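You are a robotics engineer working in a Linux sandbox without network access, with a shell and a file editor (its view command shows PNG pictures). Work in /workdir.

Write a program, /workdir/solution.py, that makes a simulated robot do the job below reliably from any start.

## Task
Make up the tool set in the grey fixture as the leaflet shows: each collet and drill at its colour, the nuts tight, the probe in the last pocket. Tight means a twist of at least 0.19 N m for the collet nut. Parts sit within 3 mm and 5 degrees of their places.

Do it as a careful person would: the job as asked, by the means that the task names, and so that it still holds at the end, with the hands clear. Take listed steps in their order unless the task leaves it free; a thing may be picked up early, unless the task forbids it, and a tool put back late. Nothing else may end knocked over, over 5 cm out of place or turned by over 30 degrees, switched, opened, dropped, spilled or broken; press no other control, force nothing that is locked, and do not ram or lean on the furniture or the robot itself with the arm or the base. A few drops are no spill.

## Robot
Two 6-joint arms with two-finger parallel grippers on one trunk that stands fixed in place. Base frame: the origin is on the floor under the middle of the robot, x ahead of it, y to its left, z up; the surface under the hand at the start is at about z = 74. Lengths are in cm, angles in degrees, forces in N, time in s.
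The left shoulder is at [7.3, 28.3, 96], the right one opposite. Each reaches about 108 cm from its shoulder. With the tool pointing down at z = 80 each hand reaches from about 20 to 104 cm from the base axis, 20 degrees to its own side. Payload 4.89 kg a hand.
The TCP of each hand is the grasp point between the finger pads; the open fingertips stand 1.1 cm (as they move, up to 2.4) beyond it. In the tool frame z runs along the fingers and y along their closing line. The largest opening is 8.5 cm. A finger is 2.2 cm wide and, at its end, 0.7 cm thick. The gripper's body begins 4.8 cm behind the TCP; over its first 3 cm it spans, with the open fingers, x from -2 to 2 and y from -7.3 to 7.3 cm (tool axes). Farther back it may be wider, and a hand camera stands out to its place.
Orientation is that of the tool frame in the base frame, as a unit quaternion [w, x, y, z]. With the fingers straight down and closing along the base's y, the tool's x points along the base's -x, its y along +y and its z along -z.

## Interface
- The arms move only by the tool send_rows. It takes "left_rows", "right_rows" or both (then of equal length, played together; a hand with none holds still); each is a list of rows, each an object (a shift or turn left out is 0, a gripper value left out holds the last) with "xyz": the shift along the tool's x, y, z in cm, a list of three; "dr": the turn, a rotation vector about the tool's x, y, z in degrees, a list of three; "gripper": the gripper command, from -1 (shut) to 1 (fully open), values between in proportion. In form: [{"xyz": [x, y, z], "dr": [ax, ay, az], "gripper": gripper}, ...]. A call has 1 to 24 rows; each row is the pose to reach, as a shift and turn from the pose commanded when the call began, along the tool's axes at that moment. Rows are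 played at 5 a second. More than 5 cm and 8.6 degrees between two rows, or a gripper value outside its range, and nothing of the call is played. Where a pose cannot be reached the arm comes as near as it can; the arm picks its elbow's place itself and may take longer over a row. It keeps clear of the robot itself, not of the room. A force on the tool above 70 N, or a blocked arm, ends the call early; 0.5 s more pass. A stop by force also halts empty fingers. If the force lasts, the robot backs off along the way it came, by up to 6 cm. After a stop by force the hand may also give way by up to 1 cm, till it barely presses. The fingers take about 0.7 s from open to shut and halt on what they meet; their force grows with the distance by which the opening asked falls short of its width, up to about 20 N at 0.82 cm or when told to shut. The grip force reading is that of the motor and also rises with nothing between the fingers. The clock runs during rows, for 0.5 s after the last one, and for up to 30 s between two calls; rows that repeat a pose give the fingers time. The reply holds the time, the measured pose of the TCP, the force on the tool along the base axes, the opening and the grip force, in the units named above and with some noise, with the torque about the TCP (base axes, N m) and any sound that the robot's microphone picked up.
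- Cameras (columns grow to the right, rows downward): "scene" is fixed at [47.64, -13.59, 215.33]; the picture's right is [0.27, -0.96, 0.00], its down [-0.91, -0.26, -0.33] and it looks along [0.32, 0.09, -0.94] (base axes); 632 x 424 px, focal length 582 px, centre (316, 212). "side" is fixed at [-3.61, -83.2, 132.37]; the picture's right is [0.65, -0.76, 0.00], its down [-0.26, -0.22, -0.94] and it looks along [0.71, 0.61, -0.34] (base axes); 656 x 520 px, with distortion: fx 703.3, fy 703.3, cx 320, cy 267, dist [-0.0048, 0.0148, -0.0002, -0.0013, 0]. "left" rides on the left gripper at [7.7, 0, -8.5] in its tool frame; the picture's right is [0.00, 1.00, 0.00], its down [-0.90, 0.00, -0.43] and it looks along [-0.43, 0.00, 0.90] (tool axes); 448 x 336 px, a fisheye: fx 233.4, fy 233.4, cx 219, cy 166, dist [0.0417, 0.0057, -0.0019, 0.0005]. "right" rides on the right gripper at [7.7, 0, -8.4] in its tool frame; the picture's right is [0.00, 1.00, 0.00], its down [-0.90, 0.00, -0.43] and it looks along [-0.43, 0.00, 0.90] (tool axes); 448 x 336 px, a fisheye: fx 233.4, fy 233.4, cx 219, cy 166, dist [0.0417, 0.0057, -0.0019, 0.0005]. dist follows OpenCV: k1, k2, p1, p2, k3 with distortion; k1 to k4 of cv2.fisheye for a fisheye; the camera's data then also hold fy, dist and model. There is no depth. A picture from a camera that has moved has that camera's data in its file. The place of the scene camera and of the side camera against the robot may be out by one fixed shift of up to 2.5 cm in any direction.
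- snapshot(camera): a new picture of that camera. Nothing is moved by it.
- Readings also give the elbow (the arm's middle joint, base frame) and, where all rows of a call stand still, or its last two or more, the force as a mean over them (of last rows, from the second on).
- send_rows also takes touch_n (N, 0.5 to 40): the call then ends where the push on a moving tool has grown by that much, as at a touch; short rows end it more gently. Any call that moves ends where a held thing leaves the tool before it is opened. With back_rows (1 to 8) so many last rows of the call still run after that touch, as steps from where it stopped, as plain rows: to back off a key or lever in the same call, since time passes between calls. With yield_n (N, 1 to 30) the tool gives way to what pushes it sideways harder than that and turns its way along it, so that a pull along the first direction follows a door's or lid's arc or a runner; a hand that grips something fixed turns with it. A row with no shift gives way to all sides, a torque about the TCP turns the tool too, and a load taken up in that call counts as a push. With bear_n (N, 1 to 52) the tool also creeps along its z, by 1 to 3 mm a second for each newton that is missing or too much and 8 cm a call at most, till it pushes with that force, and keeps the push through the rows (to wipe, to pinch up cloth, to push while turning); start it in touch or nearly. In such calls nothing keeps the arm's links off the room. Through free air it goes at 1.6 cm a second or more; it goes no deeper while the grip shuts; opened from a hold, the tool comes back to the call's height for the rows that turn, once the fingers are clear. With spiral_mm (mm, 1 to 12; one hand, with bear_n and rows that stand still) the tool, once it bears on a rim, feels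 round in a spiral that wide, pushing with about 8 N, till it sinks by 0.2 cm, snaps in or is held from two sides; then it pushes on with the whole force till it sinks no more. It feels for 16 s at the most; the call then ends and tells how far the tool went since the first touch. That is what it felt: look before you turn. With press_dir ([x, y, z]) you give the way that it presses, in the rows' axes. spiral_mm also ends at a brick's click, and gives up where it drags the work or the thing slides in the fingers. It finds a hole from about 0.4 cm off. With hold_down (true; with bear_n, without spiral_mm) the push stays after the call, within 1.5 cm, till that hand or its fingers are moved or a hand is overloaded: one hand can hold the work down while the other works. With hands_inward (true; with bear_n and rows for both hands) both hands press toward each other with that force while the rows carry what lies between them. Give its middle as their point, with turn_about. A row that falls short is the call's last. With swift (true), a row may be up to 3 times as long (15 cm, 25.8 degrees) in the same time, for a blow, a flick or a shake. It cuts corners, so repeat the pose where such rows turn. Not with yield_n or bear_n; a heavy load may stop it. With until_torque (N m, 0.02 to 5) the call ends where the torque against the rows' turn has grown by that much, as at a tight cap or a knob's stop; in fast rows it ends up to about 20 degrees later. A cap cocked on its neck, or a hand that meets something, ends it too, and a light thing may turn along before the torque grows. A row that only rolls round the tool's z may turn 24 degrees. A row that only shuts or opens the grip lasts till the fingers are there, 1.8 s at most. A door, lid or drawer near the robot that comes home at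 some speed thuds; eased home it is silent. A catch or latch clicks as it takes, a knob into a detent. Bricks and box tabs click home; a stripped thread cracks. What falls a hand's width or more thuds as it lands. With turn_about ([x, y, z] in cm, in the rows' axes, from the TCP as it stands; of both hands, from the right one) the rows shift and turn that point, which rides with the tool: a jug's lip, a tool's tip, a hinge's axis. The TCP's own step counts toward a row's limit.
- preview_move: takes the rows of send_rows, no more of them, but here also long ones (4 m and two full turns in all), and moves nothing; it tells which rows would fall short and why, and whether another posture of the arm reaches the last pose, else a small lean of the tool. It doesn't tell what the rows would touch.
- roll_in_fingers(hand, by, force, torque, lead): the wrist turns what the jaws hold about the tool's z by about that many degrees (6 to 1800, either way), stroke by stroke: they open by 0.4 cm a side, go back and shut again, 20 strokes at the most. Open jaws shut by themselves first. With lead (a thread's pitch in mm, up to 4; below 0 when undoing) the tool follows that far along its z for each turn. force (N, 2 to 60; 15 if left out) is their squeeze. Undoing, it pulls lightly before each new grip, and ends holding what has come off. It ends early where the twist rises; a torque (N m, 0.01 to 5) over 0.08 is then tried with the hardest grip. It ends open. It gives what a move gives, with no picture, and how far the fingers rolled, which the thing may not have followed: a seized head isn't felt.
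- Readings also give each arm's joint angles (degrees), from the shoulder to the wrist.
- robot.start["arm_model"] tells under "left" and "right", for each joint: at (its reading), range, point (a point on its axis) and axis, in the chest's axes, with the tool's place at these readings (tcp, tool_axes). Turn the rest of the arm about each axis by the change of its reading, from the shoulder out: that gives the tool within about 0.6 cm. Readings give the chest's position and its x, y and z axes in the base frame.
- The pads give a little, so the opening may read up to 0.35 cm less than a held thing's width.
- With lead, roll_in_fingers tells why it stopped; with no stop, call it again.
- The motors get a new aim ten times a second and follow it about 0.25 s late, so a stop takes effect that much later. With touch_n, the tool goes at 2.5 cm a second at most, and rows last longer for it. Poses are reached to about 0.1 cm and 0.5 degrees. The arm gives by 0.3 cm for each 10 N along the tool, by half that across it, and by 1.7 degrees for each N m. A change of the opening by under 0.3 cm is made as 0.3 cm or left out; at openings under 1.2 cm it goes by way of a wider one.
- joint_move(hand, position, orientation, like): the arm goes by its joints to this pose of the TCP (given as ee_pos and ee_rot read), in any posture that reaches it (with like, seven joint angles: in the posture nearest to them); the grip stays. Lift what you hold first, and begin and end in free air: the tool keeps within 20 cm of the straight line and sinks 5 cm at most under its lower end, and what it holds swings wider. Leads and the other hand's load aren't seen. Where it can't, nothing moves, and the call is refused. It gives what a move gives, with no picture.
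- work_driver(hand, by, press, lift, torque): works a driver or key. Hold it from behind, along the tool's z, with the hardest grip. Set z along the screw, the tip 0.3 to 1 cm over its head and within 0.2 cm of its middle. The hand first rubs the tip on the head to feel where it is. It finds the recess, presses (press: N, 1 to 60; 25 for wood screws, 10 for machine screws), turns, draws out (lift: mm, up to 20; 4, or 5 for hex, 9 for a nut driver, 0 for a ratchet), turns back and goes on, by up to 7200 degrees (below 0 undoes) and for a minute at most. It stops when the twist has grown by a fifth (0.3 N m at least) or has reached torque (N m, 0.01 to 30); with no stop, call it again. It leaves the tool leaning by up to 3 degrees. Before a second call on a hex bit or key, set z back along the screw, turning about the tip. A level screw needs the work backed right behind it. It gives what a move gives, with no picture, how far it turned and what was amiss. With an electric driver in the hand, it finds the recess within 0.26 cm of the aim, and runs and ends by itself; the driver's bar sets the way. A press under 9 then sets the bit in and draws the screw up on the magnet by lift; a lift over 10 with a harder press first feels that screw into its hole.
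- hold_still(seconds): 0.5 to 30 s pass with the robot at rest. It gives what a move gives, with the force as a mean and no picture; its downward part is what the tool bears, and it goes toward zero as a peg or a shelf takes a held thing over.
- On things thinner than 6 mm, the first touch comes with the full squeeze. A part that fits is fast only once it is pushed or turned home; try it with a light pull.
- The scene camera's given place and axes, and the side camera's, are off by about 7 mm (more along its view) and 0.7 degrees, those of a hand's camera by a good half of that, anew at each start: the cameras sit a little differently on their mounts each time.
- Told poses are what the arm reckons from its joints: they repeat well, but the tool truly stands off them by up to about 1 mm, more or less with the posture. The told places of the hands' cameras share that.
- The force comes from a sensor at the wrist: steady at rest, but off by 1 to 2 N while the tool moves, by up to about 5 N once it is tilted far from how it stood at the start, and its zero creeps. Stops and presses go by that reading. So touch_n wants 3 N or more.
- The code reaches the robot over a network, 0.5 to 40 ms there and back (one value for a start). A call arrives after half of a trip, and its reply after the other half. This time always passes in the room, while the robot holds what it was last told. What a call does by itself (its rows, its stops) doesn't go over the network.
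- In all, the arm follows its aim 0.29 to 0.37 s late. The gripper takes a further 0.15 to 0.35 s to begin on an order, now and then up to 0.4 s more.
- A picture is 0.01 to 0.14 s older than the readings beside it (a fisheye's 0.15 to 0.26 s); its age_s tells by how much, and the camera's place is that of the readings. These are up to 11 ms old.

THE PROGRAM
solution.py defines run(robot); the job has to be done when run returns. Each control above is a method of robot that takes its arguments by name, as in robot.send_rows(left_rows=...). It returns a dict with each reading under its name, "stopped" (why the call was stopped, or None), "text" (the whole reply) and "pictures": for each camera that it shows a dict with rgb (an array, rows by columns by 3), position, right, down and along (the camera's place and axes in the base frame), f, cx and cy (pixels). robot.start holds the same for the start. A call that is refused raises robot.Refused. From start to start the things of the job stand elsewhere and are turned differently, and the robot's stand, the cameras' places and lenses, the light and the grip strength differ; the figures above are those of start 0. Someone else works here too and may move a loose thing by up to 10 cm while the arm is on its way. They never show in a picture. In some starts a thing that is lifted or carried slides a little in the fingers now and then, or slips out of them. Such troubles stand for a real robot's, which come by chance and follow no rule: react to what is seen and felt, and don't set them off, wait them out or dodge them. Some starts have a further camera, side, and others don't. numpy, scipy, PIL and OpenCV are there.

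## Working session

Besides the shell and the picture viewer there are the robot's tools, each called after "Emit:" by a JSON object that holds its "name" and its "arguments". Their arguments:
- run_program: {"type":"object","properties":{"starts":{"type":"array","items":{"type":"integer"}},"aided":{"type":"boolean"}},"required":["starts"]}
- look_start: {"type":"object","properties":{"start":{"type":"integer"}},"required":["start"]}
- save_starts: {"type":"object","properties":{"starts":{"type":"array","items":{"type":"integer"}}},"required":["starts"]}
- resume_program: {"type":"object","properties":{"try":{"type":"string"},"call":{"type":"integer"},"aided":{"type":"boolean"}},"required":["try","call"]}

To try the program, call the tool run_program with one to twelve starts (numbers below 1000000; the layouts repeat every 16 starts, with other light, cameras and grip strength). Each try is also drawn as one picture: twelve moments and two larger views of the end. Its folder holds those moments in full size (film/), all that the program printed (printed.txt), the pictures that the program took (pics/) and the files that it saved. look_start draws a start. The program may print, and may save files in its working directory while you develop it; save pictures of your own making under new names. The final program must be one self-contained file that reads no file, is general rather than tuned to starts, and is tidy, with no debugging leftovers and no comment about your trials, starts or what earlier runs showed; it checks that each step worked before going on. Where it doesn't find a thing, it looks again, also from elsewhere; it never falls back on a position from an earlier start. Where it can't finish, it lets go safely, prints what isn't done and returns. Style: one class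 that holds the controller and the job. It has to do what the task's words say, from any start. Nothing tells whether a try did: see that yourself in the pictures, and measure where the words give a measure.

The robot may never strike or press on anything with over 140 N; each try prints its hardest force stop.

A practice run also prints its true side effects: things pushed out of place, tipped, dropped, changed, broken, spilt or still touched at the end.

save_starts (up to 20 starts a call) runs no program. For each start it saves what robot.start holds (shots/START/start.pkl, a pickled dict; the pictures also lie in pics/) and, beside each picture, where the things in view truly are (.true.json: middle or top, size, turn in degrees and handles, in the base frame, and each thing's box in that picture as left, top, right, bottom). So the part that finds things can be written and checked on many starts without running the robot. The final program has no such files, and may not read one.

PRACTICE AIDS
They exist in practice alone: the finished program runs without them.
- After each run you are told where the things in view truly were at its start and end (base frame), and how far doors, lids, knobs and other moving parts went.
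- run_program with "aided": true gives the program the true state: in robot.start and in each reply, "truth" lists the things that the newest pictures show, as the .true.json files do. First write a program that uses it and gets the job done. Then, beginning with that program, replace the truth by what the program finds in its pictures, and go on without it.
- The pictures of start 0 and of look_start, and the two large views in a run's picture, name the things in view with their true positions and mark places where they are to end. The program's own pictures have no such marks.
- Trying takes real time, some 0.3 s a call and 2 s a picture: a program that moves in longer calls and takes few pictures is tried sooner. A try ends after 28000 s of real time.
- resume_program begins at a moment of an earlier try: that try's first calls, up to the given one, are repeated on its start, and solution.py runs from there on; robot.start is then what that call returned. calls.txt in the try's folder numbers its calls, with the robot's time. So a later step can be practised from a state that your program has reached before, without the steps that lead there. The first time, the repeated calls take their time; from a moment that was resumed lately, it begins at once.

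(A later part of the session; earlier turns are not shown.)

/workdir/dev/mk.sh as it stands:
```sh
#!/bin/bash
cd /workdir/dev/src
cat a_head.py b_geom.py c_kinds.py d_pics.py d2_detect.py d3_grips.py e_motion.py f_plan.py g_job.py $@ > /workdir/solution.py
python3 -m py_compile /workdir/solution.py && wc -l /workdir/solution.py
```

```bash
cd /workdir/dev; cat src/g_job.py
```

```text
    # ----------------------------------------------------------------------------- handling

    def close_views(self, hand, thing):
        self.set_grip(hand, OPEN)
        side_on = thing.kind.family == "drill" and thing.rot[2, 2] > 0.7
        target = thing.pos + thing.rot[:, 2] * (thing.kind.length / 2 if thing.kind.length < 11 else 7.9)
        return self.look_around(hand, target, self.random.uniform(-12, 12) + np.array([-45, 45]), 40 if side_on else 62)

    def inspect(self, hand, thing):
        """Measure a part, and the loose blocks next to it, with the hand that is to work on it. Returns the views."""
        views, self.at_work = self.close_views(hand, thing), (middle_of(thing), np.eye(3))
        self.refind_blocks(thing, views)
        need(self.refind(thing, views), f"the {thing.kind.name} isn't where it was")
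        return views

    def reach_in(self, hand, pos, way, name):
        """Go straight from the stand-off to a grip."""
        self.way_out, self.at_work = (hand, way, self.opening[hand]), (pos, self.aim[hand][1])
        need(not self.glide(hand, pos, step=0.5, touch_n=6), f"the fingers met something at the {name}")

    def back_out(self):
        """Open the hand that reached in, and draw it back."""
        (hand, way, opening), self.way_out = self.way_out, None
        self.set_grip(hand, opening)
        self.glide(hand, self.aim[hand][0] + STAND_OFF * way)

    def pick(self, plan, views):
        """Grip a part as planned, after a last look to see that it is still there."""
        hand, thing, before = plan.hand, plan.thing, Record(**vars(plan.thing))
        for doubted in (False, True):
            self.set_grip(hand, plan.opening)
            need(self.travel(hand, plan.pos + STAND_OFF * plan.way, plan.rot), f"no way to the {thing.kind.name}")
            view = self.snap(hand)
            if doubted or self.refind(Record(**vars(thing)), [view]):
                break
            views = self.inspect(hand, thing)
        self.refind(thing, [*views, view])
        need(norm(middle_of(thing) - middle_of(before)) < 0.6, f"the {thing.kind.name} has moved")
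        change = thing.rot @ before.rot.T
        pos, rot = thing.pos + change @ (plan.pos - before.pos), change @ plan.rot
        self.glide(hand, pos + (STAND_OFF - 1) * plan.way, rot)
        self.reach_in(hand, pos, plan.way, thing.kind.name)
        width = self.set_grip(hand, 0)
        need(0.15 < width < plan.grip.span + 0.5, f"the fingers missed the {thing.kind.name}")
        self.load[hand] = Record(**vars(gripped(thing, *self.pose(hand))), width=width, thing=thing, home=Record(**vars(thing)))
        self.things = without(self.things, [thing])

    def lift(self, plan, views):
        rise = self.lift_for(plan.thing)
        self.pick(plan, views)
        need(self.load[plan.hand].width > plan.grip.width - 0.7, f"the fingers took the {plan.thing.kind.name} at the wrong place")
        need(not self.glide(plan.hand, self.aim[plan.hand][0] + rise * UP), f"the {plan.thing.kind.name} didn't come up")
        self.way_out = None

    def held(self, hand):
        """The part in the hand, where it is now."""
        return placed(self.load[hand], *self.pose(hand))

    def holding(self, hand):
        return self.load[hand] is not None and abs(self.reading[f"{hand}_grip_width"] - self.load[hand].width) < 0.4

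    def feel_load(self, hand):
        if not self.holding(hand):
            self.at_work = middle_of(self.held(hand)), np.eye(3)
            raise Trouble(f"the {self.load[hand].kind.name} slipped out")

    def check_load(self, hand):
        """See and feel whether the part is still in the hand. Returns whether it has slid or turned there."""
        self.feel_load(hand)
        load = self.load[hand]
        view, (pos, rot) = self.snap(hand), self.pose(hand)
        options = [self.held(hand), self.held(hand)]
        axis, swing = options[1].rot[:, 2], 5 * rot[:, 1]
        pivoting = np.cross(np.radians(swing), middle_of(options[1]) - pos - 1.4 * rot[:, 2])
        modes = [[*0.5 * axis, 0, 0, 0], [*0.15 * np.cross(axis, rot[:, 1]), 0, 0, 0], [*pivoting, *swing]]
        fit(options[1], [view], modes, (0.8, 0.6, 0.4, 0.3, 0.2, 0.12))
        shifted = belief(options[1], [view]) > belief(options[0], [view]) + 0.15
        if shifted:
            load.pos, load.rot = (options[1].pos - pos) @ rot, rot.T @ options[1].rot
        return shifted

    def giving(self, hand, goal, rise):
        """The best tool pose for putting the held part at the goal, or None."""
        load = self.load[hand]
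        give = one_of(self.holds(hand, goal, Record(pos=load.pos[None], rot=load.rot[None], span=load.width), rise), 0)
        return give if np.isfinite(give.score) else None

    def carry(self, hand, goal, rise):
        """Bring the held part over the goal. Returns the plan for putting it there."""
        for _ in range(3):
            give = self.giving(hand, goal, rise)
            need(give, f"the {goal.kind.name} can't be put down as it is held")
            arrived = self.travel(hand, give.pos + rise * UP, give.rot)
            self.feel_load(hand)
            need(arrived, f"no way with the {goal.kind.name}")
            if not self.check_load(hand):
                break
        return give

    def release(self, hand, way, opening):
        """Let go and draw back. Returns the part where it was let go."""
        thing, now = self.load[hand].thing, self.held(hand)
        thing.pos, thing.rot = now.pos, now.rot
        self.things.append(thing)
        self.load[hand], self.way_out = None, (hand, way, opening)
        self.back_out()
        return thing

    def lower(self, hand, goal, rise):
        """Lower the held part into a hole, tapping around for it where it meets the rim. Returns the part, let go."""
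        give = self.carry(hand, goal, rise)
        across = unit(give.rot[:, 1] * [1, 1, 0])
        for tap in TAPS:
            pos = give.pos + tap[0] * np.cross(UP, across) + tap[1] * across
            self.glide(hand, pos + rise * UP)
            self.feel_load(hand)
            self.glide(hand, pos, step=0.4, touch_n=4 if goal.kind.length < 11 else 7)
            self.feel_load(hand)
            if self.pose(hand)[0][2] - pos[2] < 0.3 * rise:
                return self.release(hand, give.way, give.opening)
            self.glide(hand, pos + rise * UP)
            need(not self.check_load(hand), f"the {goal.kind.name} slid in the fingers")
        raise Trouble(f"the {goal.kind.name} didn't go in")

    def lay_down(self, hand, spot):
        """Put the held part on a spot of the table, or back into its hole."""
        if self.lift_for(spot) > 3.0:
            return self.set_down(self.lower(hand, spot, self.lift_for(spot)))
        give = self.carry(hand, spot, 3.0)
        self.glide(hand, give.pos - 0.3 * UP, step=0.4, touch_n=3)
        self.feel_load(hand)
        return self.set_down(self.release(hand, give.way, give.opening))

    def stage(self, hand, thing, goal, rise):
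        """Lay a part down on a free spot, if possible one from where it can go to the goal."""
        views, options = self.inspect(hand, thing), []
        for spot in self.free_spots(thing, goal):
            if plan := self.transfer(thing, spot, 3.0, [hand]):
                options.append((plan, spot))
                if self.transfer(spot, goal, rise):
                    options.reverse()
                    break
        need(options, f"no spot to lay the {thing.kind.name} down")
        self.lift(options[0][0], views)
        self.lay_down(hand, options[0][1])

    def drag(self, hand, thing):
        """Slide a lying part out of a tight spot."""
        views = self.inspect(hand, thing)
        plan = self.drag_for(thing, [hand])
        need(plan, f"no grip on the {thing.kind.name}")
        self.pick(plan, views)
        shares = np.r_[np.linspace(0, 1, int(max(norm(plan.slide.shift) / 0.5, abs(plan.slide.angle) / 3)) + 2), 1]
        pos, rot = slid(thing, plan.slide, shares, *self.aim[hand])
        self.play(hand, pos, rot, touch_n=15)
        self.glide(hand, self.aim[hand][0] - 1.5 * UP, step=0.3, touch_n=3)
        self.set_down(self.release(hand, self.aim[hand][1] @ plan.rot.T @ plan.way, plan.opening))
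        self.inspect(hand, thing)

    def make_handy(self, things, goal, rise):
        """Move one of the parts to where it is easier to take."""
        grips_on = [(*self.best_grip(thing), thing) for thing in things]
        score, hand, thing = max(grips_on, key=lambda option: option[0])
        if score < EASY:
            plans = [plan for thing in things if abs(thing.rot[2, 2]) < 0.5 and (plan := self.drag_for(thing))]
            if plans:
                plan = max(plans, key=lambda plan: plan.score)
                return self.drag(plan.hand, plan.thing)
        need(np.isfinite(score), f"no grip on the {thing.kind.name}")
        return self.stage(hand, thing, Record(**{**vars(goal), "kind": thing.kind}), rise)

    # -------------------------------------------------------------------------------- steps

    @staticmethod
    def goal_at(station, kind):
        """Where a part is let go at its station, and by how much it is lowered to there."""
        _, loose, high = HEIGHTS[kind.family]
        return Record(kind=kind, pos=station.pos + loose * UP, rot=np.eye(3)), high - loose

    def clear_out(self):
        """While the fixture is empty, get the long parts out of the tight spots around it.

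        In front of the fixture the probe can wait: the parts around it are gone when its turn comes.
        """
        filled = unseen(self.fixture.pos, (4.6, 37, 20), self.fixture.rot)
        for _ in range(20):
            things = self.loose(HOLDER) + [probe for probe in self.loose(PROBE) if middle_of(probe)[0] > filled.pos[0] - 6]
            self.things.append(filled)
            cramped = [thing for thing in things if self.best_grip(thing)[0] < EASY]
            self.things.pop()
            if not cramped:
                return
            station = min(self.stations, key=lambda station: norm(station.pos - cramped[0].pos))
            self.make_handy(cramped, *self.goal_at(station, HOLDER))

    def centre(self, hand, station):
        """Measure where the station's axis is for this hand, by its collet."""
        collet = station.parts[1]
        self.inspect(hand, collet)
        for thing in [station, *station.parts]:
            thing.pos = np.r_[collet.pos[:2], thing.pos[2]]

    def fetch(self, station, kind):
        """Lift a part of the kind in a grip that suits the station. Returns the hand."""
        for _ in range(8):
            need(self.loose(kind), f"no {kind.name} is to be seen")
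            plans = [plan for thing in self.loose(kind) if (plan := self.transfer(thing, *self.goal_at(station, kind)))]
            if not plans:
                self.make_handy(self.loose(kind), *self.goal_at(station, kind))
                continue
            plan = max(plans, key=lambda plan: plan.score)
            if kind.family == "drill":
                self.centre(plan.hand, station)
            views = self.inspect(plan.hand, plan.thing)
            plan = self.transfer(plan.thing, *self.goal_at(station, kind), [plan.hand])
            if plan:
                self.lift(plan, views)
                return plan.hand
        raise Trouble(f"no way to fetch the {kind.name}")

    def feel(self, part, start=1.5):
        """Touch the top of a part at its station. Returns whether it is there; if so, its height is set."""
        grip, plans = feeling_grip(part.kind), []
        for hand in SIDE:
            options = self.holds(hand, part, grip, start + 0.5, np.abs(grip.pitch) < 56)
            options.score += grip.merit - 0.005 * norm(self.aim[hand][0] - part.pos)
            plans.append(one_of(options, options.score.argmax(), hand=hand))
        plan = max(plans, key=lambda plan: plan.score)
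        need(np.isfinite(plan.score), f"no room to touch the {part.kind.name}")
        self.set_grip(plan.hand, grip.width)
        need(self.travel(plan.hand, plan.pos + start * UP, plan.rot), f"no way to the {part.kind.name}")
        lowest = plan.pos - (1.45 + above_place(part)) * UP
        self.glide(plan.hand, lowest, step=0.2, touch_n=4)
        short = self.pose(plan.hand)[0][2] - lowest[2]
        self.glide(plan.hand, plan.pos + (start + 0.5) * UP)
        if short > 0.17:
            part.pos = part.pos + (short - 0.45 - above_place(part)) * UP
        return short > 0.17

    def height_of(self, part):
        """How far a part at its station is felt to stand above its place."""
        need(self.feel(part), f"the {part.kind.name} isn't at its place")
        return above_place(part)

    def twist_felt(self, hand, part):
        """The torque on the hand about the part's axis."""
        self.reading = self.robot.hold_still(seconds=0.6)
        lever = (self.pose(hand)[0] - part.pos) / 100
        return self.reading[f"{hand}_torque"][2] + np.cross(lever, self.reading[f"{hand}_wrist_force"])[2]

    def start_turning(self, part, sink):
        """Put the open hand around a part at its station. Returns the stroke that it can give it, that much lower."""
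        part.pos = part.pos - sink * UP
        stroke = self.stroke_for(part, turning_grip(part.kind))
        start = stroke.pos[0] + sink * UP
        self.set_grip(stroke.hand, stroke.width + 1.2)
        need(self.travel(stroke.hand, start + STAND_OFF * stroke.way[0], stroke.rot[0]), f"no way to the {part.kind.name}")
        self.reach_in(stroke.hand, start, stroke.way[0], part.kind.name)
        return stroke

    def turn_once(self, stroke, pos):
        """Grip and turn through the poses till the torque grows. Returns whether it did, and the last row."""
        hand = stroke.hand
        need(-0.7 < self.set_grip(hand, 0) - stroke.width < 0.5, "the fingers missed the part to be turned")
        resisted = self.play(hand, pos, stroke.rot, until_torque=0.2)
        last = int(norm(turn_between(stroke.rot, self.pose(hand)[1])).argmin())
        self.way_out = hand, stroke.way[last], stroke.width + 1.2
        return resisted, last

    def seat(self, part):
        """Turn a part, bearing lightly on it, till it has sunk to its place."""
        for _ in range(7):
            above = self.height_of(part)
            if above < SEATED:
                return
            stroke = self.start_turning(part, 0.12 if part.kind.length > 11 else min(above, 0.4))
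            self.turn_once(stroke, stroke.pos)
            self.back_out()
        raise Trouble(f"the {part.kind.name} doesn't sink to its place")

    def tighten(self, nut):
        """Screw a nut down in strokes till it takes the twist that makes it tight."""
        above = max(self.height_of(nut), 0)
        stroke = self.start_turning(nut, above)
        hand, gone = stroke.hand, 0.0
        for _ in range(90):
            heights = np.maximum(above - THREAD * (gone + 7.5 * np.arange(len(stroke.pos))) / 360, 0)
            pos = stroke.pos + np.outer(heights - 0.1, UP)
            resisted, last = self.turn_once(stroke, pos)
            if resisted:
                self.play(hand, pos[last:last + 5], stroke.rot[last:last + 5])
                last = min(last + 4, len(pos) - 1)
            nearly = resisted or heights[last] == 0
            twist = self.twist_felt(hand, nut) if nearly else 0
            self.set_grip(hand, stroke.width + 1.2)
            if nearly and twist - self.twist_felt(hand, nut) > TIGHT:
                self.back_out()
                need(self.height_of(nut) < SEATED, "the nut is jammed above its place")
                return
            gone += 7.5 * last
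            self.play(hand, stroke.pos[last::-1] + heights[last] * UP, stroke.rot[last::-1])
        raise Trouble("the nut doesn't come tight")

    @staticmethod
    def has(station, kind):
        return any(part.kind is kind for part in station.parts)

    def fill(self, station, kind):
        """One step of the leaflet at one station."""
        if not self.has(station, kind):
            goal, rise = self.goal_at(station, kind)
            part = self.lower(self.fetch(station, kind), goal, rise)
            part.pos, part.rot = goal.pos, goal.rot
            station.parts.append(part)
        (self.tighten if kind is NUT else self.seat)(station.parts[-1])

    # ----------------------------------------------------------------------------- recovery

    def let_go(self):
        """Empty the hands, laying down what they still hold, and draw them back."""
        for hand, load in self.load.items():
            if self.holding(hand) and not self.way_out:
                spots = itertools.chain([load.home], self.free_spots(self.held(hand), self.held(hand)))
                for spot in itertools.islice((spot for spot in spots if self.giving(hand, spot, 3.0)), 4):
                    with suppress(Trouble):
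                        self.lay_down(hand, spot)
                        break
            if self.holding(hand):
                self.glide(hand, self.aim[hand][0] - 30 * UP, step=0.5, touch_n=4)
            if self.load[hand]:
                self.way_out = self.way_out or (hand, -self.aim[hand][1][:, 2], min(load.width + 1.2, OPEN))
            self.load[hand] = None
        if self.way_out:
            self.back_out()

    def review(self, station, kind):
        """Feel whether the part that was being put in is at its station, whatever went wrong."""
        self.things = without(self.things, [part for part in station.parts if part.kind is kind])
        station.parts = [part for part in station.parts if part.kind is not kind]
        part = self.goal_at(station, kind)[0]
        self.things.append(part)
        try:
            if self.feel(part, 5.0):
                station.parts.append(part)
        finally:
            self.things = without(self.things, without([part], station.parts))

    def attempt(self, work):
        """Do some work. After a mishap, get clear, look at everything anew and try again."""
        for count in range(ATTEMPTS):
            try:
                if count:
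                    self.let_go()
                    if self.step:
                        self.review(*self.step)
                if count or self.fixture is None:
                    self.survey()
                work()
                return True
            except (Trouble, self.robot.Refused) as trouble:
                print(f"Mishap: {trouble}.")
                self.mishaps += [self.at_work] if self.at_work else []
                self.at_work = None
        return False

    def steps(self):
        """The leaflet's steps in their order, as (station, kind of part)."""
        tools = self.stations[:4]
        return [*((station, HOLDER) for station in tools), *((station, COLLETS[station.name]) for station in tools),
                *((station, DRILLS[station.name]) for station in tools), *((station, NUT) for station in tools),
                *((station, PROBE) for station in self.stations[4:])]

    def advance(self):
        """Do the next step. Among parts of one family, one that is hemmed in waits for the others."""
        due = [step for step in self.to_do if step[1].family == self.to_do[0][1].family]
        begun = [step for step in due if self.has(*step)]
        free = (step for step in due if any(np.isfinite(self.best_grip(part)[0]) for part in self.loose(step[1])))
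        self.step = next(itertools.chain(begun, free, due))
        self.fill(*self.step)
        self.to_do, self.step = without(self.to_do, [self.step]), None

    def run(self):
        self.attempt(self.clear_out)
        self.to_do = self.steps()
        while self.to_do and self.attempt(self.advance):
            pass
        self.let_go()
        self.clear_hands()
        for station, kind in self.to_do:
            print(f"Not done: the {kind.name} at the {station.name} pocket.")
        if self.fixture is None:
            print("Nothing is done: the fixture wasn't found.")


def run(robot):
    ToolSetJob(robot).run()
```

```bash
cd /workdir/dev; cat src/z_dev.py src/d2_detect.py; cat mock.py | head -150
```

```text
RESUME = None
STRESS = 0


def run(robot):
    import sys, pickle, time, traceback, functools
    out = open("out.txt", "w", buffering=1)
    sys.stdout = out
    np.set_printoptions(precision=2, suppress=True, linewidth=200)
    log, state = [], Record(depth=0, truth=[], calls=0, load=None, timer=1e9, listed=[], all=[])
    dice = np.random.default_rng(int(robot.start["pictures"]["scene"]["rgb"].sum()))

    class Spy:
        start = robot.start
        Refused = robot.Refused
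        def __getattr__(s, name):
            def call(**args):
                hand = "left" if "left_rows" in args else "right"
                if STRESS and name == "send_rows" and job.load[hand] and job.load[hand] is not state.load:
                    state.load = job.load[hand]; p = STRESS * (0.5 if state.load.kind.length > 11 else 1)
                    state.timer = dice.integers(2, 50) if dice.random() < p else 1e9
                if STRESS and name == "send_rows" and job.load[hand]:
                    rows = args[hand + "_rows"]; state.timer -= len(rows)
                    if state.timer < 0:
                        key, still = hand + "_rows", {"xyz": [0, 0, 0], "dr": [0, 0, 0]}
                        call_(**{key: rows[:len(rows) + state.timer + 1]}); state.timer = 1e9
                        call_(**{key: [{**still, "gripper": (job.load[hand].width + 0.8) / 4.25 - 1}] * 3})
                        r = dict(call_(**{key: [{**still, "gripper": -1}]})); r["stopped"] = "STRESS"
                        print(f"#{state.calls} STRESS DROP {job.load[hand].kind.name} at {np.array(r[hand + '_ee_pos']) - job.fixture.pos} w{r[hand + '_grip_width']}")
                        return r
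                return call_(**args)
            def call_(**args):
                r = getattr(robot, name)(**args)
                state.calls += 1
                if r.get("truth"): state.truth = r["truth"]; state.all = (state.all + r["truth"])[-250:]
                entry = dict(n=state.calls, name=name, args={k: v for k, v in args.items() if "rows" not in k},
                             read={k: v for k, v in r.items() if k not in ("pictures", "truth")})
                if name == "snapshot":
                    pic = dict(r["pictures"][args["camera"]]); pic["rgb"] = cv2.imencode(".png", np.asarray(pic["rgb"]))[1]
                    pack = lambda t: t and (t.kind.name, t.pos, t.rot)
                    entry.update(pic=pic, truth=r.get("truth"), read={k: v for k, v in job.reading.items() if k not in ("pictures", "truth")},
                                 by=[f.name for f in traceback.extract_stack()[:-1] if f.name not in ("traced",)][-6:],
                                 mount={h: m.copy() for h, m in job.mount.items()}, things=[pack(t) for t in job.things],
                                 load={h: pack(t) for h, t in job.load.items()})
                log.append(entry)
                if r.get("stopped"): print("  " * state.depth + f"#{state.calls} {r['stopped'][:58]}")
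                for line in r.get("text", "").split("\n"):
                    if "out of reach" in line or "heard" in line: print("  " * state.depth + f"#{state.calls} NOTE {line[:200]}")
                return r
            return call

    def true_of(t):
        name = lambda n: n.replace('collet holder','holder').replace('setting ','').replace('collet nut','nut').replace('-topped','').replace('-banded','')
        c = [q for q in state.truth if name(q["name"]) == t.kind.name]
        if not c: return ""
        q = min(c, key=lambda q: norm(middle_of(t) - q["centre"]))
        return f" err{middle_of(t) - q['centre']}t{q.get('tilt', 0)}"

    def show(v):
        if isinstance(v, Record):
            if hasattr(v, "kind"): return f"{v.kind.name}{middle_of(v)}t{np.degrees(np.arccos(np.clip(v.rot[2, 2], -1, 1))):.0f}" + true_of(v)
            if hasattr(v, "parts"): return v.name
            if hasattr(v, "thing"): return f"plan({v.hand} {show(v.thing)} z{v.rot[:, 2]} cam{v.rot[2, 0]:.1f} w{v.grip.width} o{v.opening:.1f} s{v.score:.2f})" + (f" slide{v.slide.shift[:2]}{v.slide.angle}" if hasattr(v, 'slide') else '')
            if hasattr(v, "way") and hasattr(v, "hand"): return f"stroke({v.hand} {len(v.pos)} z{v.rot[0][:, 2]} cam{v.rot[0][2, 0]:.1f})"
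            return getattr(v, "name", "_")
        if isinstance(v, (list, tuple)): return "[" + ",".join(show(x) for x in v[:5]) + "]"
        return f"{v:.2f}" if isinstance(v, (float, np.floating)) else str(v)

    def trace(name, before):
        plain = getattr(ToolSetJob, name)
        def traced(self, *a, **k):
            if before: print("  " * state.depth + f"#{state.calls} t{self.reading.get('t', 0):.0f} {name} " + " ".join(show(x) for x in a))
            state.depth += before
            try: r = plain(self, *a, **k)
            except Trouble as e:
                if not hasattr(e, "told"): print("  " * state.depth + f"#{state.calls} TROUBLE in {name}: {e}"); e.told = 1
                raise
            finally: state.depth -= before
            if name == "refind": print("  " * state.depth + f"#{state.calls} refind {show(a[0])} b{belief(a[0], a[1]):.2f} n{len(a[1])}")
            elif name == "check_load": print("  " * state.depth + f"#{state.calls} load {r} {show(self.held(a[0]))} w{self.reading[a[0] + '_grip_width']}")
            elif name == "feel": print("  " * state.depth + f"#{state.calls} feel {r} above {above_place(a[0]):.2f} {show(a[0])} F{log[-2]['read']['left_wrist_force'][2]},{log[-2]['read']['right_wrist_force'][2]}")
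            elif name == "twist_felt": state.tw = getattr(state, "tw", []) + [r]
            elif name == "tighten": print("  " * state.depth + f"twists {np.array(state.tw[::2]) - state.tw[1::2]}"); state.tw = []
            elif name in ("take_stock", "rummage"):
                seen = {(t.kind.name, *np.round(middle_of(t) / 1.0)) for t in state.listed}
                new = [t for t in self.loose(*PARTS, RACK, TRAY, BLOCK) if not any(u.kind is t.kind and norm(middle_of(u) - middle_of(t)) < 0.3 for u in state.listed)]
                print("\n".join([f"    {name} #{state.calls} cpu{time.process_time():.0f} {show(a)} missing {[k.name for k in self.missing(PARTS)]}"] + ["    " + show(t) + f" b{getattr(t, 'belief', 0):.2f}" for t in new]))
                for k in self.missing(PARTS):
                    print("      truth", [(q["name"], q["centre"], q.get("tilt")) for q in state.all if k.name.split()[-1] in q["name"].split()[-1] and k.name.split()[0] in q["name"] and all(norm(middle_of(t) - q["centre"]) > 1 for t in self.things if t.kind is k)][-2:])
                state.listed = [Record(**vars(t)) for t in self.things]
            elif r is not None and name not in ("inspect", "carry", "fetch"): print("  " * state.depth + f"-> {name} {show(r)}" + (" " + show(a[1]) if name == "height_of" else ""))
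            return r
        setattr(ToolSetJob, name, traced)

    for name in "survey fill stage pick let_go review drag lower tighten".split():
        if hasattr(ToolSetJob, name): trace(name, 1)
    for name in "take_stock rummage refind check_load release feel twist_felt stroke_for inspect carry fetch seat make_handy".split():
        if hasattr(ToolSetJob, name): trace(name, 0)
    job = ToolSetJob(Spy())
    kinds = {id(k): i for i, k in enumerate([FIXTURE, RACK, TRAY, BLOCK, LEAFLET, *PARTS])}
    class Out(pickle.Pickler):
        def persistent_id(s, o): return kinds.get(id(o))
    class In(pickle.Unpickler):
        def persistent_load(s, i): return [FIXTURE, RACK, TRAY, BLOCK, LEAFLET, *PARTS][i]
    def saving(plain):
        def call(*a):
            d = {k: v for k, v in vars(job).items() if k not in ("robot", "views", "overview", "fill", "survey", "free") and not callable(v)}
            d["reading"] = {k: v for k, v in job.reading.items() if k not in ("pictures",)}
            d["overview"] = Record(corner=job.overview.corner, shape=job.overview.shape, table=np.uint8(job.overview.table))
            Out(open(f"state{state.calls}.pkl", "wb")).dump(d)
            return plain(*a)
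        return call
    job.fill = saving(job.fill)
    job.make_handy = saving(job.make_handy)
    if RESUME:
        import io, zlib, base64
        vars(job).update(In(io.BytesIO(zlib.decompress(base64.b64decode(RESUME[1])))).load()); state.calls = RESUME[0]
        todo = job.to_do
        if todo: job.clear_out = lambda: None; job.steps = lambda: todo
        job.step = None
    if STRESS:
        job.tighten = lambda nut: print("nut above", job.height_of(nut))
        def going_on():
            job.attempt(job.clear_out); job.to_do = job.steps(); dead = 0
            while job.to_do and dead < 3:
                if not job.attempt(job.advance):
                    station, kind = job.step or job.to_do[0]
                    print("GAVE UP", station.name, kind.name); dead += 1; job.let_go(); job.step = None
                    job.to_do = [s for s in job.to_do if s[0] is not station]
                    if job.missing([kind]): kind.count -= 1
        job.run = going_on; globals()["ATTEMPTS"] = 4
    t0 = time.time()
    print("START", robot.start.get("t"))
    try:
        job.run()
    except BaseException:
        traceback.print_exc(file=out)
    print(f"END calls {state.calls} sim {job.reading.get('t')} real {time.time() - t0:.0f} cpu {time.process_time():.0f} mem {__import__('resource').getrusage(0).ru_maxrss // 1000}")
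    pickle.dump(log, open("log.pkl", "wb"))


def edge_maps(level):
    """For each of sixteen inward ways, how much a level map shows an outline at or next to each place."""
    maps = []
    for way in heading(np.arange(16) * 22.5)[:, :2] * 0.35 / PITCH:
        inside, outside = (shift(level, side * way, order=1) for side in (-1, 1))
        edge = np.clip((inside - outside) / 0.35 - 0.1, 0, 1) * np.clip(inside / 0.4, 0, 1)
        edge = (255 * edge).astype(np.uint8)
        maps.append(np.pad(edge // 2 + cv2.dilate(edge, np.ones((3, 3))) // 2, 100))
    return maps


def rest_poses(kind):
    """The ways in which a kind may rest on the table with its middle over the origin, in groups that look alike."""
    if kind.boxes is not None:
        angles = np.arange(-90.0, 90, 4) if kind.radius < 15 else np.arange(-30.0, 31, 2)
        groups = [(yaw(angles), kind.length)]
    else:
        ways = heading(np.arange(0, 360, 7.5 if kind.length > 5 else 22.5))
        groups = [(frame(ways, UP), kind.radius)]
        if kind.family in ("holder", "collet", "nut"):
            leaning = [UP, *(UP + 0.17 * ways[::6])] if kind is HOLDER else [UP]
            groups += [(frame(leaning, X), kind.length / 2), (frame([-UP], X), kind.length / 2)]
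    return [[Record(kind=kind, rot=rot, pos=(TABLE + height) * UP - rot @ kind.middle) for rot in rots]
            for rots, height in groups]


def any_poses(kind):
    """The ways in which a fallen part may lean or lie on other things, in groups by their lean."""
    groups, step = [], 12 if kind.length > 5 else 30
    for lean in np.arange(0, 181, 18 if kind.length > 5 else 30):
        ways = heading(np.linspace(0, 360, int(360 / step * np.sin(np.radians(lean))) + 1, endpoint=False))
        rots = frame(np.sin(np.radians(lean)) * ways + np.cos(np.radians(lean)) * UP, np.cross(UP, ways))
        lowest = ((kind.spheres[:, :3] - kind.middle) @ rots[0, 2]).min()
        groups.append([Record(kind=kind, rot=rot, pos=(TABLE + height - lowest) * UP - rot @ kind.middle)
                       for rot in rots for height in np.arange(0, 11, 0.75)])
    return groups


class Overview:
    """The views laid flat between two corners on the table, to guess where things are."""

    def __init__(self, views, low, high):
        self.views, self.near, self.corner = views, [], np.array([low[0], low[1], 0])
        self.shape = tuple((np.subtract(high, low)[:2] / PITCH).astype(int))
        self.edges = {}
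        self.bare = (self.level(TABLE, BARE) > 0.5).astype(np.uint8)
        open_ground = cv2.findNonZero(cv2.dilate(cv2.erode(self.bare, np.ones((13, 13))), np.ones((9, 9))))
        self.table = 1 if open_ground is None else cv2.fillConvexPoly(np.zeros(self.shape), cv2.convexHull(open_ground), 1)

    def level(self, height, material):
        """How much the views show the material on a level plane."""
        points = (np.dstack([*np.indices(self.shape) * PITCH, np.full(self.shape, height)]) + self.corner).astype(np.float32)
        total, seen = np.zeros((2, *self.shape), np.float32)
        for view in self.views:
            pixels, reach = project(view, points), norm(points - view.pos)
            weight = in_sight(view, points, pixels) * ((view.pos[2] - height) / reach * 30 / reach) ** 2
            total += weight * np.clip(likeness(view, material, pixels), 0, 1)
            seen += weight
        return total / (seen + 0.01)

    def answer(self, rest):
        """For each place, how well the outline of a thing resting there would agree with the views."""
        point, _, inward, material = contour(rest, middle_of(rest) + 300 * UP)
        ways = np.round(np.degrees(np.arctan2(inward[:, 1], inward[:, 0])) / 22.5).astype(int) % 16
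        cells, (rows, columns) = np.round(point[:, :2] / PITCH).astype(int) + 100, self.shape
        shares = []
        for index in np.unique(material):
            chosen = np.flatnonzero((material == index) & (norm(inward[:, :2]) > 0.02))
            if len(chosen) > 3:
                height, total = round(np.median(point[chosen, 2]) * 2) / 2, np.zeros(self.shape, np.uint16)
                if (height, index) not in self.edges:
                    self.edges[height, index] = edge_maps(self.level(height, index))
                for i in chosen[:250]:
                    total += self.edges[height, index][ways[i]][cells[i, 0]:, cells[i, 1]:][:rows, :columns]
                shares.append(total / np.float32(255 * len(chosen[:250])))
        return 0.7 * np.mean(shares, axis=0) + 0.3 * np.min(shares, axis=0) if shares else np.zeros(self.shape)

    def guesses(self, rests):
        """The places where a thing in one of the rest poses may be, the likeliest first."""
        best, answers = np.zeros(self.shape, int), np.zeros(self.shape)
        for index, rest in enumerate(rests):
            answer = self.answer(rest) * self.table
            best, answers = np.where(answer > answers, index, best), np.maximum(answer, answers)
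        for _ in range(150):
            row, column = np.unravel_index(answers.argmax(), self.shape)
            if answers[row, column] < 0.1:
                return
            rest = rests[best[row, column]]
            yield Record(kind=rest.kind, rot=rest.rot, pos=rest.pos + self.corner + PITCH * np.array([row, column, 0]),
                         answer=answers[row, column])
            answers[max(row - 6, 0):row + 7, max(column - 6, 0):column + 7] = 0


def freedom(thing, slide, lean):
    """The modes in which a resting thing may be off its supposed pose."""
    axis = thing.rot[:, 2]
    if thing.kind.boxes is not None:
        return [[*slide * X, 0, 0, 0], [*slide * Y, 0, 0, 0], [0, 0, 0, *lean * UP]]
    across = frame(axis, UP + 0.01 * X).T[:2]
    return [*np.c_[np.diag([slide, slide, 0.3 * slide]), np.zeros((3, 3))], *np.c_[np.zeros((2, 3)), lean * across]]


def views_of(thing, views, count=8):
    """The nearest of the views that show the thing."""
    points = thing.pos + np.outer([0.4, 1, 1.6] if thing.kind.boxes is None else [1], thing.rot @ thing.kind.middle)
    shown = [view for view in views if thing.kind.boxes is not None or in_sight(view, points, project(view, points)).any()]
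    return sorted(shown, key=lambda view: norm(view.pos - middle_of(thing)))[:count]


def belief(thing, views):
    """How sure it is, from 0 to 1, that the views show the thing at its pose."""
    scores, counts = agreement(thing, views)
    steel = 0.1 if abs(thing.rot[2, 2]) > 0.9 else 0.7
    weights = np.minimum(counts, 25) * np.where(np.arange(len(counts)) == STEEL, steel, 1)
    paint = thing.kind.paint
    return min(dot(scores, weights) / max(weights.sum(), 1), 1.3 * scores[paint]) * min(1, counts[paint] / 8)


def clashes(thing, other, slack=0.15):
    """Whether the two cannot both be where they are said to be. Upright parts may stand in a block's holes."""
    if thing.kind.boxes is not None:
        return other.kind.boxes is not None and distance_to(other, thing.pos + 0.5 * UP) < 0
    if thing.rot[2, 2] > 0.97 and thing.kind.family in getattr(other.kind, "holds", ()):
        return False
    core = thing.pos + (0.7 * (thing.kind.spheres[:, :3] - thing.kind.middle) + thing.kind.middle) @ thing.rot.T
    together = other.kind.boxes is None and norm(middle_of(thing) - middle_of(other)) < min(thing.kind.radius, other.kind.radius)
    return together or distance_to(other, core).min() < -slack


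def either_way(thing):
    """A lying part as it is and end for end about its painted zone."""
    kind = thing.kind
    if kind.boxes is not None or abs(thing.rot[2, 2]) > 0.5:
        return [thing]
    mark = np.median(kind.walls[kind.walls[:, 4] == kind.paint, 0])
    return [thing, Record(kind=kind, rot=yaw(180.0) @ thing.rot, pos=thing.pos + 2 * mark * thing.rot[:, 2])]


def search(kinds, overview, known, earlier, poses=rest_poses):
    """The things of these kinds that the views show besides the known ones.

    The guesses come from the overview, the blocks' holes and where things were earlier. They are fitted
    in rounds, and a round skips those that the surest things so far explain.
    """
    streams = [(kind, overview.guesses(rests)) for kind in kinds for rests in poses(kind)]
    for kind in kinds:
        places = [(block.pos + block.rot @ hole, np.eye(3)) for block in known
                  if kind.family in getattr(block.kind, "holds", ()) for hole in block.kind.holes]
        places = [(thing.pos, thing.rot) for thing in earlier if thing.kind is kind] + places
        streams.append((kind, iter([Record(kind=kind, pos=pos, rot=rot) for pos, rot in places])))
    fitted, taken = [], []
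    for _ in range(4):
        sure = known + [thing for thing in taken if thing.belief > 0.62]
        for kind, stream in streams:
            missing = kind.count - sum(other.kind is kind for other in sure)
            free = (guess for guess in stream if not any(clashes(guess, other, 0.7) for other in sure))
            for guess in itertools.islice(free, missing + 3 if missing > 0 else 0):
                for thing in either_way(guess):
                    near = overview.near if overview.near and thing.rot[2, 2] > 0.9 else views_of(thing, overview.views)
                    if near:
                        fit(thing, near, freedom(thing, 0.7, 7), (0.7, 0.6, 0.5, 0.4, 0.3, 0.2, 0.2))
                        thing.belief = belief(thing, near)
                        fitted.append(thing)
        taken = []
        for thing in sorted(fitted, key=lambda thing: -thing.belief * (thing.kind.length * thing.kind.radius) ** 0.2):
            others = known + taken
            if (thing.belief > SURE and sum(other.kind is thing.kind for other in others) < thing.kind.count
                    and not any(clashes(thing, other) for other in others)):
                taken.append(thing)
    return taken


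def find_leaflet(overview):
    """The leaflet, which leans back from its lower edge, or None."""
    found = []
    for foot in itertools.islice(overview.guesses(rest_poses(LEAFLET_FOOT)[0]), 4):
        leaflet = Record(kind=LEAFLET, pos=foot.pos - 3 * foot.rot[:, 0], rot=foot.rot @ turn([0, 28.6, 0]))
        fit(leaflet, overview.views, freedom(leaflet, 1, 3), (3, 2, 1.5, 1, 0.5, 0.3))
        found.append((belief(leaflet, overview.views), len(found), leaflet))
    return max(found)[2] if found and max(found)[0] > 0.6 else None
import sys; sys.path.insert(0,'/workdir/dev')
from off import *
import traceback
S=build(ALL); globals().update({k:v for k,v in vars(S).items() if not k.startswith('__')})
class Fake:
    Refused=KeyError
    def __init__(s):
        s.p={h:(np.array([52,68.*SIDE[h],110]),frame(-UP,heading(180.+30*SIDE[h]))) for h in SIDE}; s.w=dict.fromkeys(SIDE,8.5); s.t=0; s.n=0; s.expect=0; s.start=s.read(); s.low=9
    def read(s):
        r={'stopped':None,'t':s.t}
        for h in SIDE:
            q=Rotation.from_matrix(s.p[h][1]).as_quat(); r.update({f'{h}_ee_pos':s.p[h][0],f'{h}_ee_rot':q[[3,0,1,2]],f'{h}_grip_width':s.w[h],f'{h}_wrist_force':[0,0,0],f'{h}_torque':[0,0,0]})
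        return r
    def hold_still(s,seconds): s.t+=seconds; s.n+=1; return s.read()
    def send_rows(s,left_rows=None,right_rows=None,**o):
        h,rows=('left',left_rows) if left_rows else ('right',right_rows); p0,R0=s.p[h]; s.n+=1
        for r in rows:
            p,R=p0+R0@r['xyz'],R0@turn(r['dr']); a,b=arm_joints(h,p,R),arm_joints(h,*s.p[h])
            assert norm(p-s.p[h][0])<5 and norm(turn_between(s.p[h][1],R))<8.6,'row too long'
            if not a[1] and (a[0]<JOINT_RANGE[0]-3).any()|(a[0]>JOINT_RANGE[1]+3).any() or np.abs(a[0]-b[0]).max()>25: print('   !! joints',a[0],b[0],[f.name for f in traceback.extract_stack()[-5:-1]])
            if o.get('touch_n')==3 and s.w[h]==s.expect and s.job.load[h] and (s.job.load[h].kind.spheres[:,:3]@(R@s.job.load[h].rot)[2]+(p+R@s.job.load[h].pos)[2]).min()<73.9: return {**s.read(),'stopped':'touch'}
            s.p[h]=p,R; s.t+=.2
            if 'gripper' in r: s.w[h]=(r['gripper']+1)*4.25 or s.expect
        s.t+=.5
        return s.read()
def mock(s):
    J0=world(S,s); R=Fake(); R.job=J=ToolSetJob(R); J.things=J0.things; J.fixture=F=J0.fixture
    J.stations=[Record(name=n,pos=F.pos+F.rot@p-7.5*UP,parts=[]) for n,p in zip([*COLOURS,'last'],POCKETS)]
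    lo=F.pos-[38,70,0]; T=np.zeros((272,560)); T[int(((60 if F.pos[0]<92 else 65)-lo[0])/PITCH):,12:-12]=1
    J.overview=Record(corner=lo*[1,1,0],shape=T.shape,table=T)
    for t in J.things:
        if t.kind.boxes is None: J.set_down(t)
    J.survey=lambda *a:None; J.snap=lambda h:1; J.refind=lambda t,v:bool(v); J.review=J.refind_blocks=lambda *a:None; J.check_load=lambda h:None
    st=Record(n=0,o=[])
    feel=J.feel
    def height(p):
        st.n+=1; feel(p); p.pos[2]+=(0.7 if st.n==1 and p.kind.length>12 else 0.5*(p.kind is NUT and st.n==1))-above_place(p); return True
    J.feel=height
    J.twist_felt=lambda h,p: 0.4 if R.w[h]<4.3 and p.kind is NUT else 0
    for name in ('pick','start_turning','fill','stroke_for','stage','drag'):
        if not hasattr(J,name): continue
        def wrap(f,name=name):
            def g(*a,**k):
                if name=='pick': R.expect=a[0].grip.width; p=a[0]; st.o.append(f"{p.hand[0]}{np.degrees(np.arccos(np.clip(-p.rot[:,2]@p.thing.rot[:,2],-1,1)))*np.sign(p.rot[:,0]@p.thing.rot[:,2]):.0f}/{p.score:.1f}"+(f"w{p.grip.width}" if p.thing.kind.length>12 and p.grip.width!=4.6 else ''))
                if name=='start_turning': R.expect=turning_grip(a[0].kind).width
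                if name=='fill': st.n=0; st.o.append('|'+a[1].family[0])
                if name in('stage','drag'): st.o.append(name)
                if name=='recover': st.o.append(f'[{sys.exc_info()[1]}]')
                r=f(*a,**k)
                if name=='stroke_for': st.o.append(f'{r.hand[0].upper()}{len(r.pos)}')
                return r
            return g
        setattr(J,name,wrap(getattr(J,name)))
    S.print=lambda t:st.o.append(f'[{t}]'); S.ATTEMPTS=2
    return J,R,st
if __name__=='__main__':
  for s in eval(sys.argv[1]):
    J,R,st=mock(s); t0=time.time()
    try: J.run()
    except Trouble as e: st.o.append(f'FAIL {e}'); pickle.dump(0,open('/tmp/x','wb'))
    print(s,f'{time.time()-t0:.0f}s sim{R.t:.0f} n{R.n}',' '.join(st.o),flush=True)
```

```bash
cd /workdir; cp -r dev/src dev/src_v3; dev/mk.sh z_dev.py; cat dev/par.sh; timeout 560 dev/par.sh dev/mock.py "[1,9]" 550 2>&1 | cut -c1-900
```

```text
1841 /workdir/solution.py
#!/bin/bash
export OMP_NUM_THREADS=1 OPENBLAS_NUM_THREADS=1
cd /workdir; (python3 $1 "$2[0::2]" > /tmp/o1 2>&1 & python3 $1 "$2[1::2]" > /tmp/o2 2>&1; wait); cat /tmp/o1 /tmp/o2 | grep -v '^    ' | cut -c1-${3:-330}
1 248s sim1592 n718 drag l65/0.9w2.35 drag l-43/2.3w2.0 |h l-45/2.5 L21 |h r-45/2.5 L19 |h r-60/1.4 L15 |h stage l-75/2.0 l45/2.2 R17 |c l-30/2.8 |c l-30/2.8 |c l-30/2.8 |c r-30/2.8 |d l-40/2.8 |d r-45/2.8 |d l-40/3.0 |d l-40/3.0 |n l-35/2.8 L19 |n l-35/2.7 L13 |n l-35/2.7 L10 |n r-35/2.8 R16 |p stage r90/2.0 r45/2.7 R15
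9 237s sim1553 n695 drag l84/4.3w3.16 |h r-45/2.7 L21 |h l45/2.5 L20 |h l-50/2.1 R21 |h stage r105/1.8 r45/2.5 R21 |c r-30/2.9 |c r-30/2.9 |c r-30/2.9 |c r-30/2.7 |d r-40/2.8 |d r-40/2.8 |d l-40/2.9 |d r-40/2.9 |n l-35/2.8 L21 |n l-35/2.7 L14 |n r-35/2.7 R10 |n r-35/2.7 R17 |p stage r90/1.5 r45/2.6 R17
```

Emit:
{"name": "run_program", "arguments": {"starts": [32,35,37,38]}}

```text
start 32: the program ran to its end; ended at 7710 s after 2819 calls; force stops 0; side effects: none; picture: runs/021_start32/film.png
truly, at the start (base frame, cm): collet holder middle [106.5, 30.6, 76.2], turned 78.0 degrees; red-topped collet middle [77.4, 5.5, 76.2], turned -90.0 degrees; red-banded drill middle [77.5, -13.3, 79.0], turned -92.0 degrees; collet holder middle [94.4, 23.9, 76.3], turned -75.0 degrees; blue-topped collet middle [81.7, 19.1, 75.7], turned -152.0 degrees; blue-banded drill middle [77.0, -23.3, 79.2], turned -92.0 degrees; collet holder middle [87.5, 41.2, 76.2], turned -91.0 degrees; green-topped collet middle [72.5, -1.9, 75.1], turned -97.0 degrees; green-banded drill middle [77.7, -8.3, 79.5], turned -92.0 degrees; collet holder middle [88.2, -27.1, 76.2], turned -1.0 degrees; yellow-topped collet middle [83.4, 4.8, 75.7], turned 6.0 degrees; yellow-banded drill middle [77.3, -18.3, 79.7], turned -92.0 degrees; setting probe middle [103.5, -37.5, 76.1], turned 57.0 degrees; collet nut middle [68.1, 13.6, 75.1], turned 124.0 degrees; collet nut middle [68.0, 3.1, 75.1], turned -85.0 degrees; collet nut middle [70.0, -9.2, 75.1], turned -86.0 degrees
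truly, at the end (base frame, cm): collet holder middle [90.0, -3.1, 81.0], turned -92.0 degrees; red-topped collet middle [90.0, 12.9, 86.5], turned -82.0 degrees; red-banded drill middle [90.0, 12.9, 88.0], turned -55.0 degrees; collet holder middle [90.0, 12.9, 81.0], turned -92.0 degrees; blue-topped collet middle [90.0, 4.9, 86.5], turned -169.0 degrees; blue-banded drill middle [90.0, 4.9, 88.2], turned -78.0 degrees; collet holder middle [90.0, 4.9, 81.0], turned 88.0 degrees; green-topped collet middle [90.0, -3.1, 86.5], turned 25.0 degrees; green-banded drill middle [90.0, -3.0, 88.5], turned -88.0 degrees; collet holder middle [90.0, -10.9, 81.0], turned -92.0 degrees; yellow-topped collet middle [90.0, -10.9, 86.5], turned -17.0 degrees; yellow-banded drill middle [90.1, -10.9, 88.7], turned -87.0 degrees; setting probe middle [91.7, -18.0, 83.6], turned -47.0 degrees; collet nut middle [90.0, 12.9, 87.3], turned 132.0 degrees; collet nut middle [90.0, 4.9, 87.3], turned -71.0 degrees; collet nut middle [90.0, -3.1, 87.3], turned -111.0 degrees

start 35: the program ran to its end; ended at 2884 s after 1092 calls; force stops 0; side effects: none; picture: runs/021_start35/film.png
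truly, at the start (base frame, cm): collet holder middle [74.4, -1.8, 76.2], turned 179.0 degrees; red-topped collet middle [87.2, -15.2, 75.7], turned -35.0 degrees; red-banded drill middle [82.5, -38.0, 79.0], turned -90.0 degrees; collet holder middle [83.4, 19.0, 76.2], turned -28.0 degrees; blue-topped collet middle [87.9, -4.4, 75.7], turned 30.0 degrees; blue-banded drill middle [82.5, -48.0, 79.2], turned -90.0 degrees; collet holder middle [103.2, -19.1, 76.2], turned 54.0 degrees; green-topped collet middle [78.4, -18.2, 75.7], turned -1.0 degrees; green-banded drill middle [82.5, -33.0, 79.5], turned -90.0 degrees; collet holder middle [76.7, -49.2, 76.2], turned 24.0 degrees; yellow-topped collet middle [77.9, -7.6, 75.7], turned -60.0 degrees; yellow-banded drill middle [82.5, -43.0, 79.7], turned -90.0 degrees; setting probe middle [83.4, -54.0, 76.6], turned -96.0 degrees; collet nut middle [71.6, -9.2, 75.1], turned 55.0 degrees; collet nut middle [66.9, -31.3, 75.1], turned -48.0 degrees; collet nut middle [76.0, -34.0, 75.1], turned -100.0 degrees
truly, at the end (base frame, cm): collet holder middle [95.0, -12.1, 81.0], turned -92.0 degrees; red-topped collet middle [95.0, -12.1, 86.5], turned -31.0 degrees; red-banded drill middle [95.0, -12.1, 88.0], turned -76.0 degrees; collet holder middle [95.0, -36.0, 81.0], turned -92.0 degrees; blue-topped collet middle [95.0, -19.9, 86.5], turned 15.0 degrees; blue-banded drill middle [95.0, -19.9, 88.2], turned -75.0 degrees; collet holder middle [95.0, -19.9, 81.0], turned -92.0 degrees; green-topped collet middle [95.0, -28.0, 86.5], turned -7.0 degrees; green-banded drill middle [95.1, -28.0, 88.5], turned -91.0 degrees; collet holder middle [95.0, -28.0, 81.0], turned -92.0 degrees; yellow-topped collet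 middle [95.0, -36.0, 86.5], turned -73.0 degrees; yellow-banded drill middle [95.1, -36.0, 88.7], turned -84.0 degrees; setting probe middle [95.0, -44.0, 84.1], turned -88.0 degrees; collet nut middle [95.0, -12.1, 87.3], turned 35.0 degrees; collet nut middle [95.0, -28.0, 87.3], turned -48.0 degrees; collet nut middle [95.0, -19.9, 87.3], turned -93.0 degrees

start 37: the program ran to its end; ended at 5311 s after 2156 calls; force stops 0; side effects: none; picture: runs/021_start37/film.png
truly, at the start (base frame, cm): collet holder middle [64.8, 28.9, 76.2], turned -73.0 degrees; red-topped collet middle [82.0, 13.0, 75.7], turned 36.0 degrees; red-banded drill middle [78.1, -9.1, 79.0], turned -91.0 degrees; collet holder middle [84.8, 42.6, 76.2], turned -20.0 degrees; blue-topped collet middle [83.8, 27.6, 75.7], turned -83.0 degrees; blue-banded drill middle [77.8, -19.1, 79.2], turned -91.0 degrees; collet holder middle [68.7, 44.6, 76.2], turned 148.0 degrees; green-topped collet middle [77.2, 1.5, 75.1], turned -7.0 degrees; green-banded drill middle [78.2, -4.1, 79.5], turned -91.0 degrees; collet holder middle [75.7, -44.8, 76.2], turned -177.0 degrees; yellow-topped collet middle [71.7, 22.8, 75.7], turned -3.0 degrees; yellow-banded drill middle [78.0, -14.1, 79.7], turned -91.0 degrees; setting probe middle [103.7, -32.7, 76.1], turned 52.0 degrees; collet nut middle [70.1, 12.3, 75.1], turned -112.0 degrees; collet nut middle [66.4, 4.5, 75.1], turned -39.0 degrees; collet nut middle [66.7, -3.0, 75.1], turned -70.0 degrees
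truly, at the end (base frame, cm): collet holder middle [90.0, 10.0, 81.0], turned 92.0 degrees; red-topped collet middle [90.0, 18.0, 86.5], turned 42.0 degrees; red-banded drill middle [87.8, 18.4, 85.8], turned -118.0 degrees; collet holder middle [90.0, -6.0, 81.0], turned -89.0 degrees; blue-topped collet middle [90.0, 10.0, 86.5], turned 169.0 degrees; blue-banded drill middle [90.0, 10.0, 88.2], turned -76.0 degrees; collet holder middle [90.0, 18.0, 81.0], turned -91.0 degrees; green-topped collet middle [90.0, 2.0, 86.5], turned 103.0 degrees; green-banded drill middle [89.9, 2.0, 88.5], turned -84.0 degrees; collet holder middle [90.0, 1.9, 81.0], turned -90.0 degrees; yellow-topped collet middle [90.0, -6.0, 86.5], turned -21.0 degrees; yellow-banded drill middle [90.0, -6.0, 88.7], turned -84.0 degrees; setting probe middle [103.7, -32.7, 76.1], turned 52.0 degrees; collet nut middle [70.1, 12.3, 75.1], turned -112.0 degrees; collet nut middle [66.4, 4.5, 75.1], turned -39.0 degrees; collet nut middle [66.7, -3.0, 75.1], turned -70.0 degrees

start 38: the program ran to its end; ended at 3603 s after 1382 calls; force stops 0; side effects: none; picture: runs/021_start38/film.png
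truly, at the start (base frame, cm): collet holder middle [69.4, 41.5, 76.2], turned 61.0 degrees; red-topped collet middle [80.9, 3.6, 75.7], turned 12.0 degrees; red-banded drill middle [77.8, -14.2, 79.0], turned -102.0 degrees; collet holder middle [101.8, 39.1, 76.2], turned -26.0 degrees; blue-topped collet middle [81.8, 17.5, 75.7], turned 104.0 degrees; blue-banded drill middle [75.7, -24.0, 79.2], turned -102.0 degrees; collet holder middle [82.4, 38.1, 76.0], turned 177.0 degrees; green-topped collet middle [75.2, 3.6, 76.2], turned -92.0 degrees; green-banded drill middle [78.9, -9.3, 79.5], turned -102.0 degrees; collet holder middle [71.1, -44.5, 76.2], turned 36.0 degrees; yellow-topped collet middle [70.9, 14.0, 75.1], turned -71.0 degrees; yellow-banded drill middle [76.8, -19.1, 79.7], turned -102.0 degrees; setting probe middle [95.8, -28.1, 76.2], turned 61.0 degrees; collet nut middle [66.3, 11.7, 75.1], turned -23.0 degrees; collet nut middle [66.2, 3.4, 75.1], turned 111.0 degrees; collet nut middle [65.5, -6.7, 75.1], turned 43.0 degrees
truly, at the end (base frame, cm): collet holder middle [90.0, 13.0, 81.0], turned -92.0 degrees; red-topped collet middle [89.9, 13.0, 86.5], turned -4.0 degrees; red-banded drill middle [90.0, 13.0, 88.0], turned -109.0 degrees; collet holder middle [90.0, -10.9, 81.0], turned 88.0 degrees; blue-topped collet middle [90.0, 5.0, 86.5], turned 97.0 degrees; blue-banded drill middle [90.0, 5.0, 88.2], turned -90.0 degrees; collet holder middle [90.0, 5.0, 81.0], turned -92.0 degrees; green-topped collet middle [90.0, -3.0, 86.5], turned -101.0 degrees; green-banded drill middle [90.0, -3.0, 88.5], turned -95.0 degrees; collet holder middle [90.0, -3.0, 81.0], turned -92.0 degrees; yellow-topped collet middle [90.1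, -11.0, 86.5], turned -175.0 degrees; yellow-banded drill middle [90.1, -11.0, 88.7], turned -96.0 degrees; setting probe middle [90.0, -19.0, 84.1], turned 89.0 degrees; collet nut middle [90.0, 13.0, 87.3], turned -16.0 degrees; collet nut middle [90.0, 5.0, 87.3], turned 124.0 degrees; collet nut middle [90.0, -3.0, 87.3], turned 63.0 degrees
```

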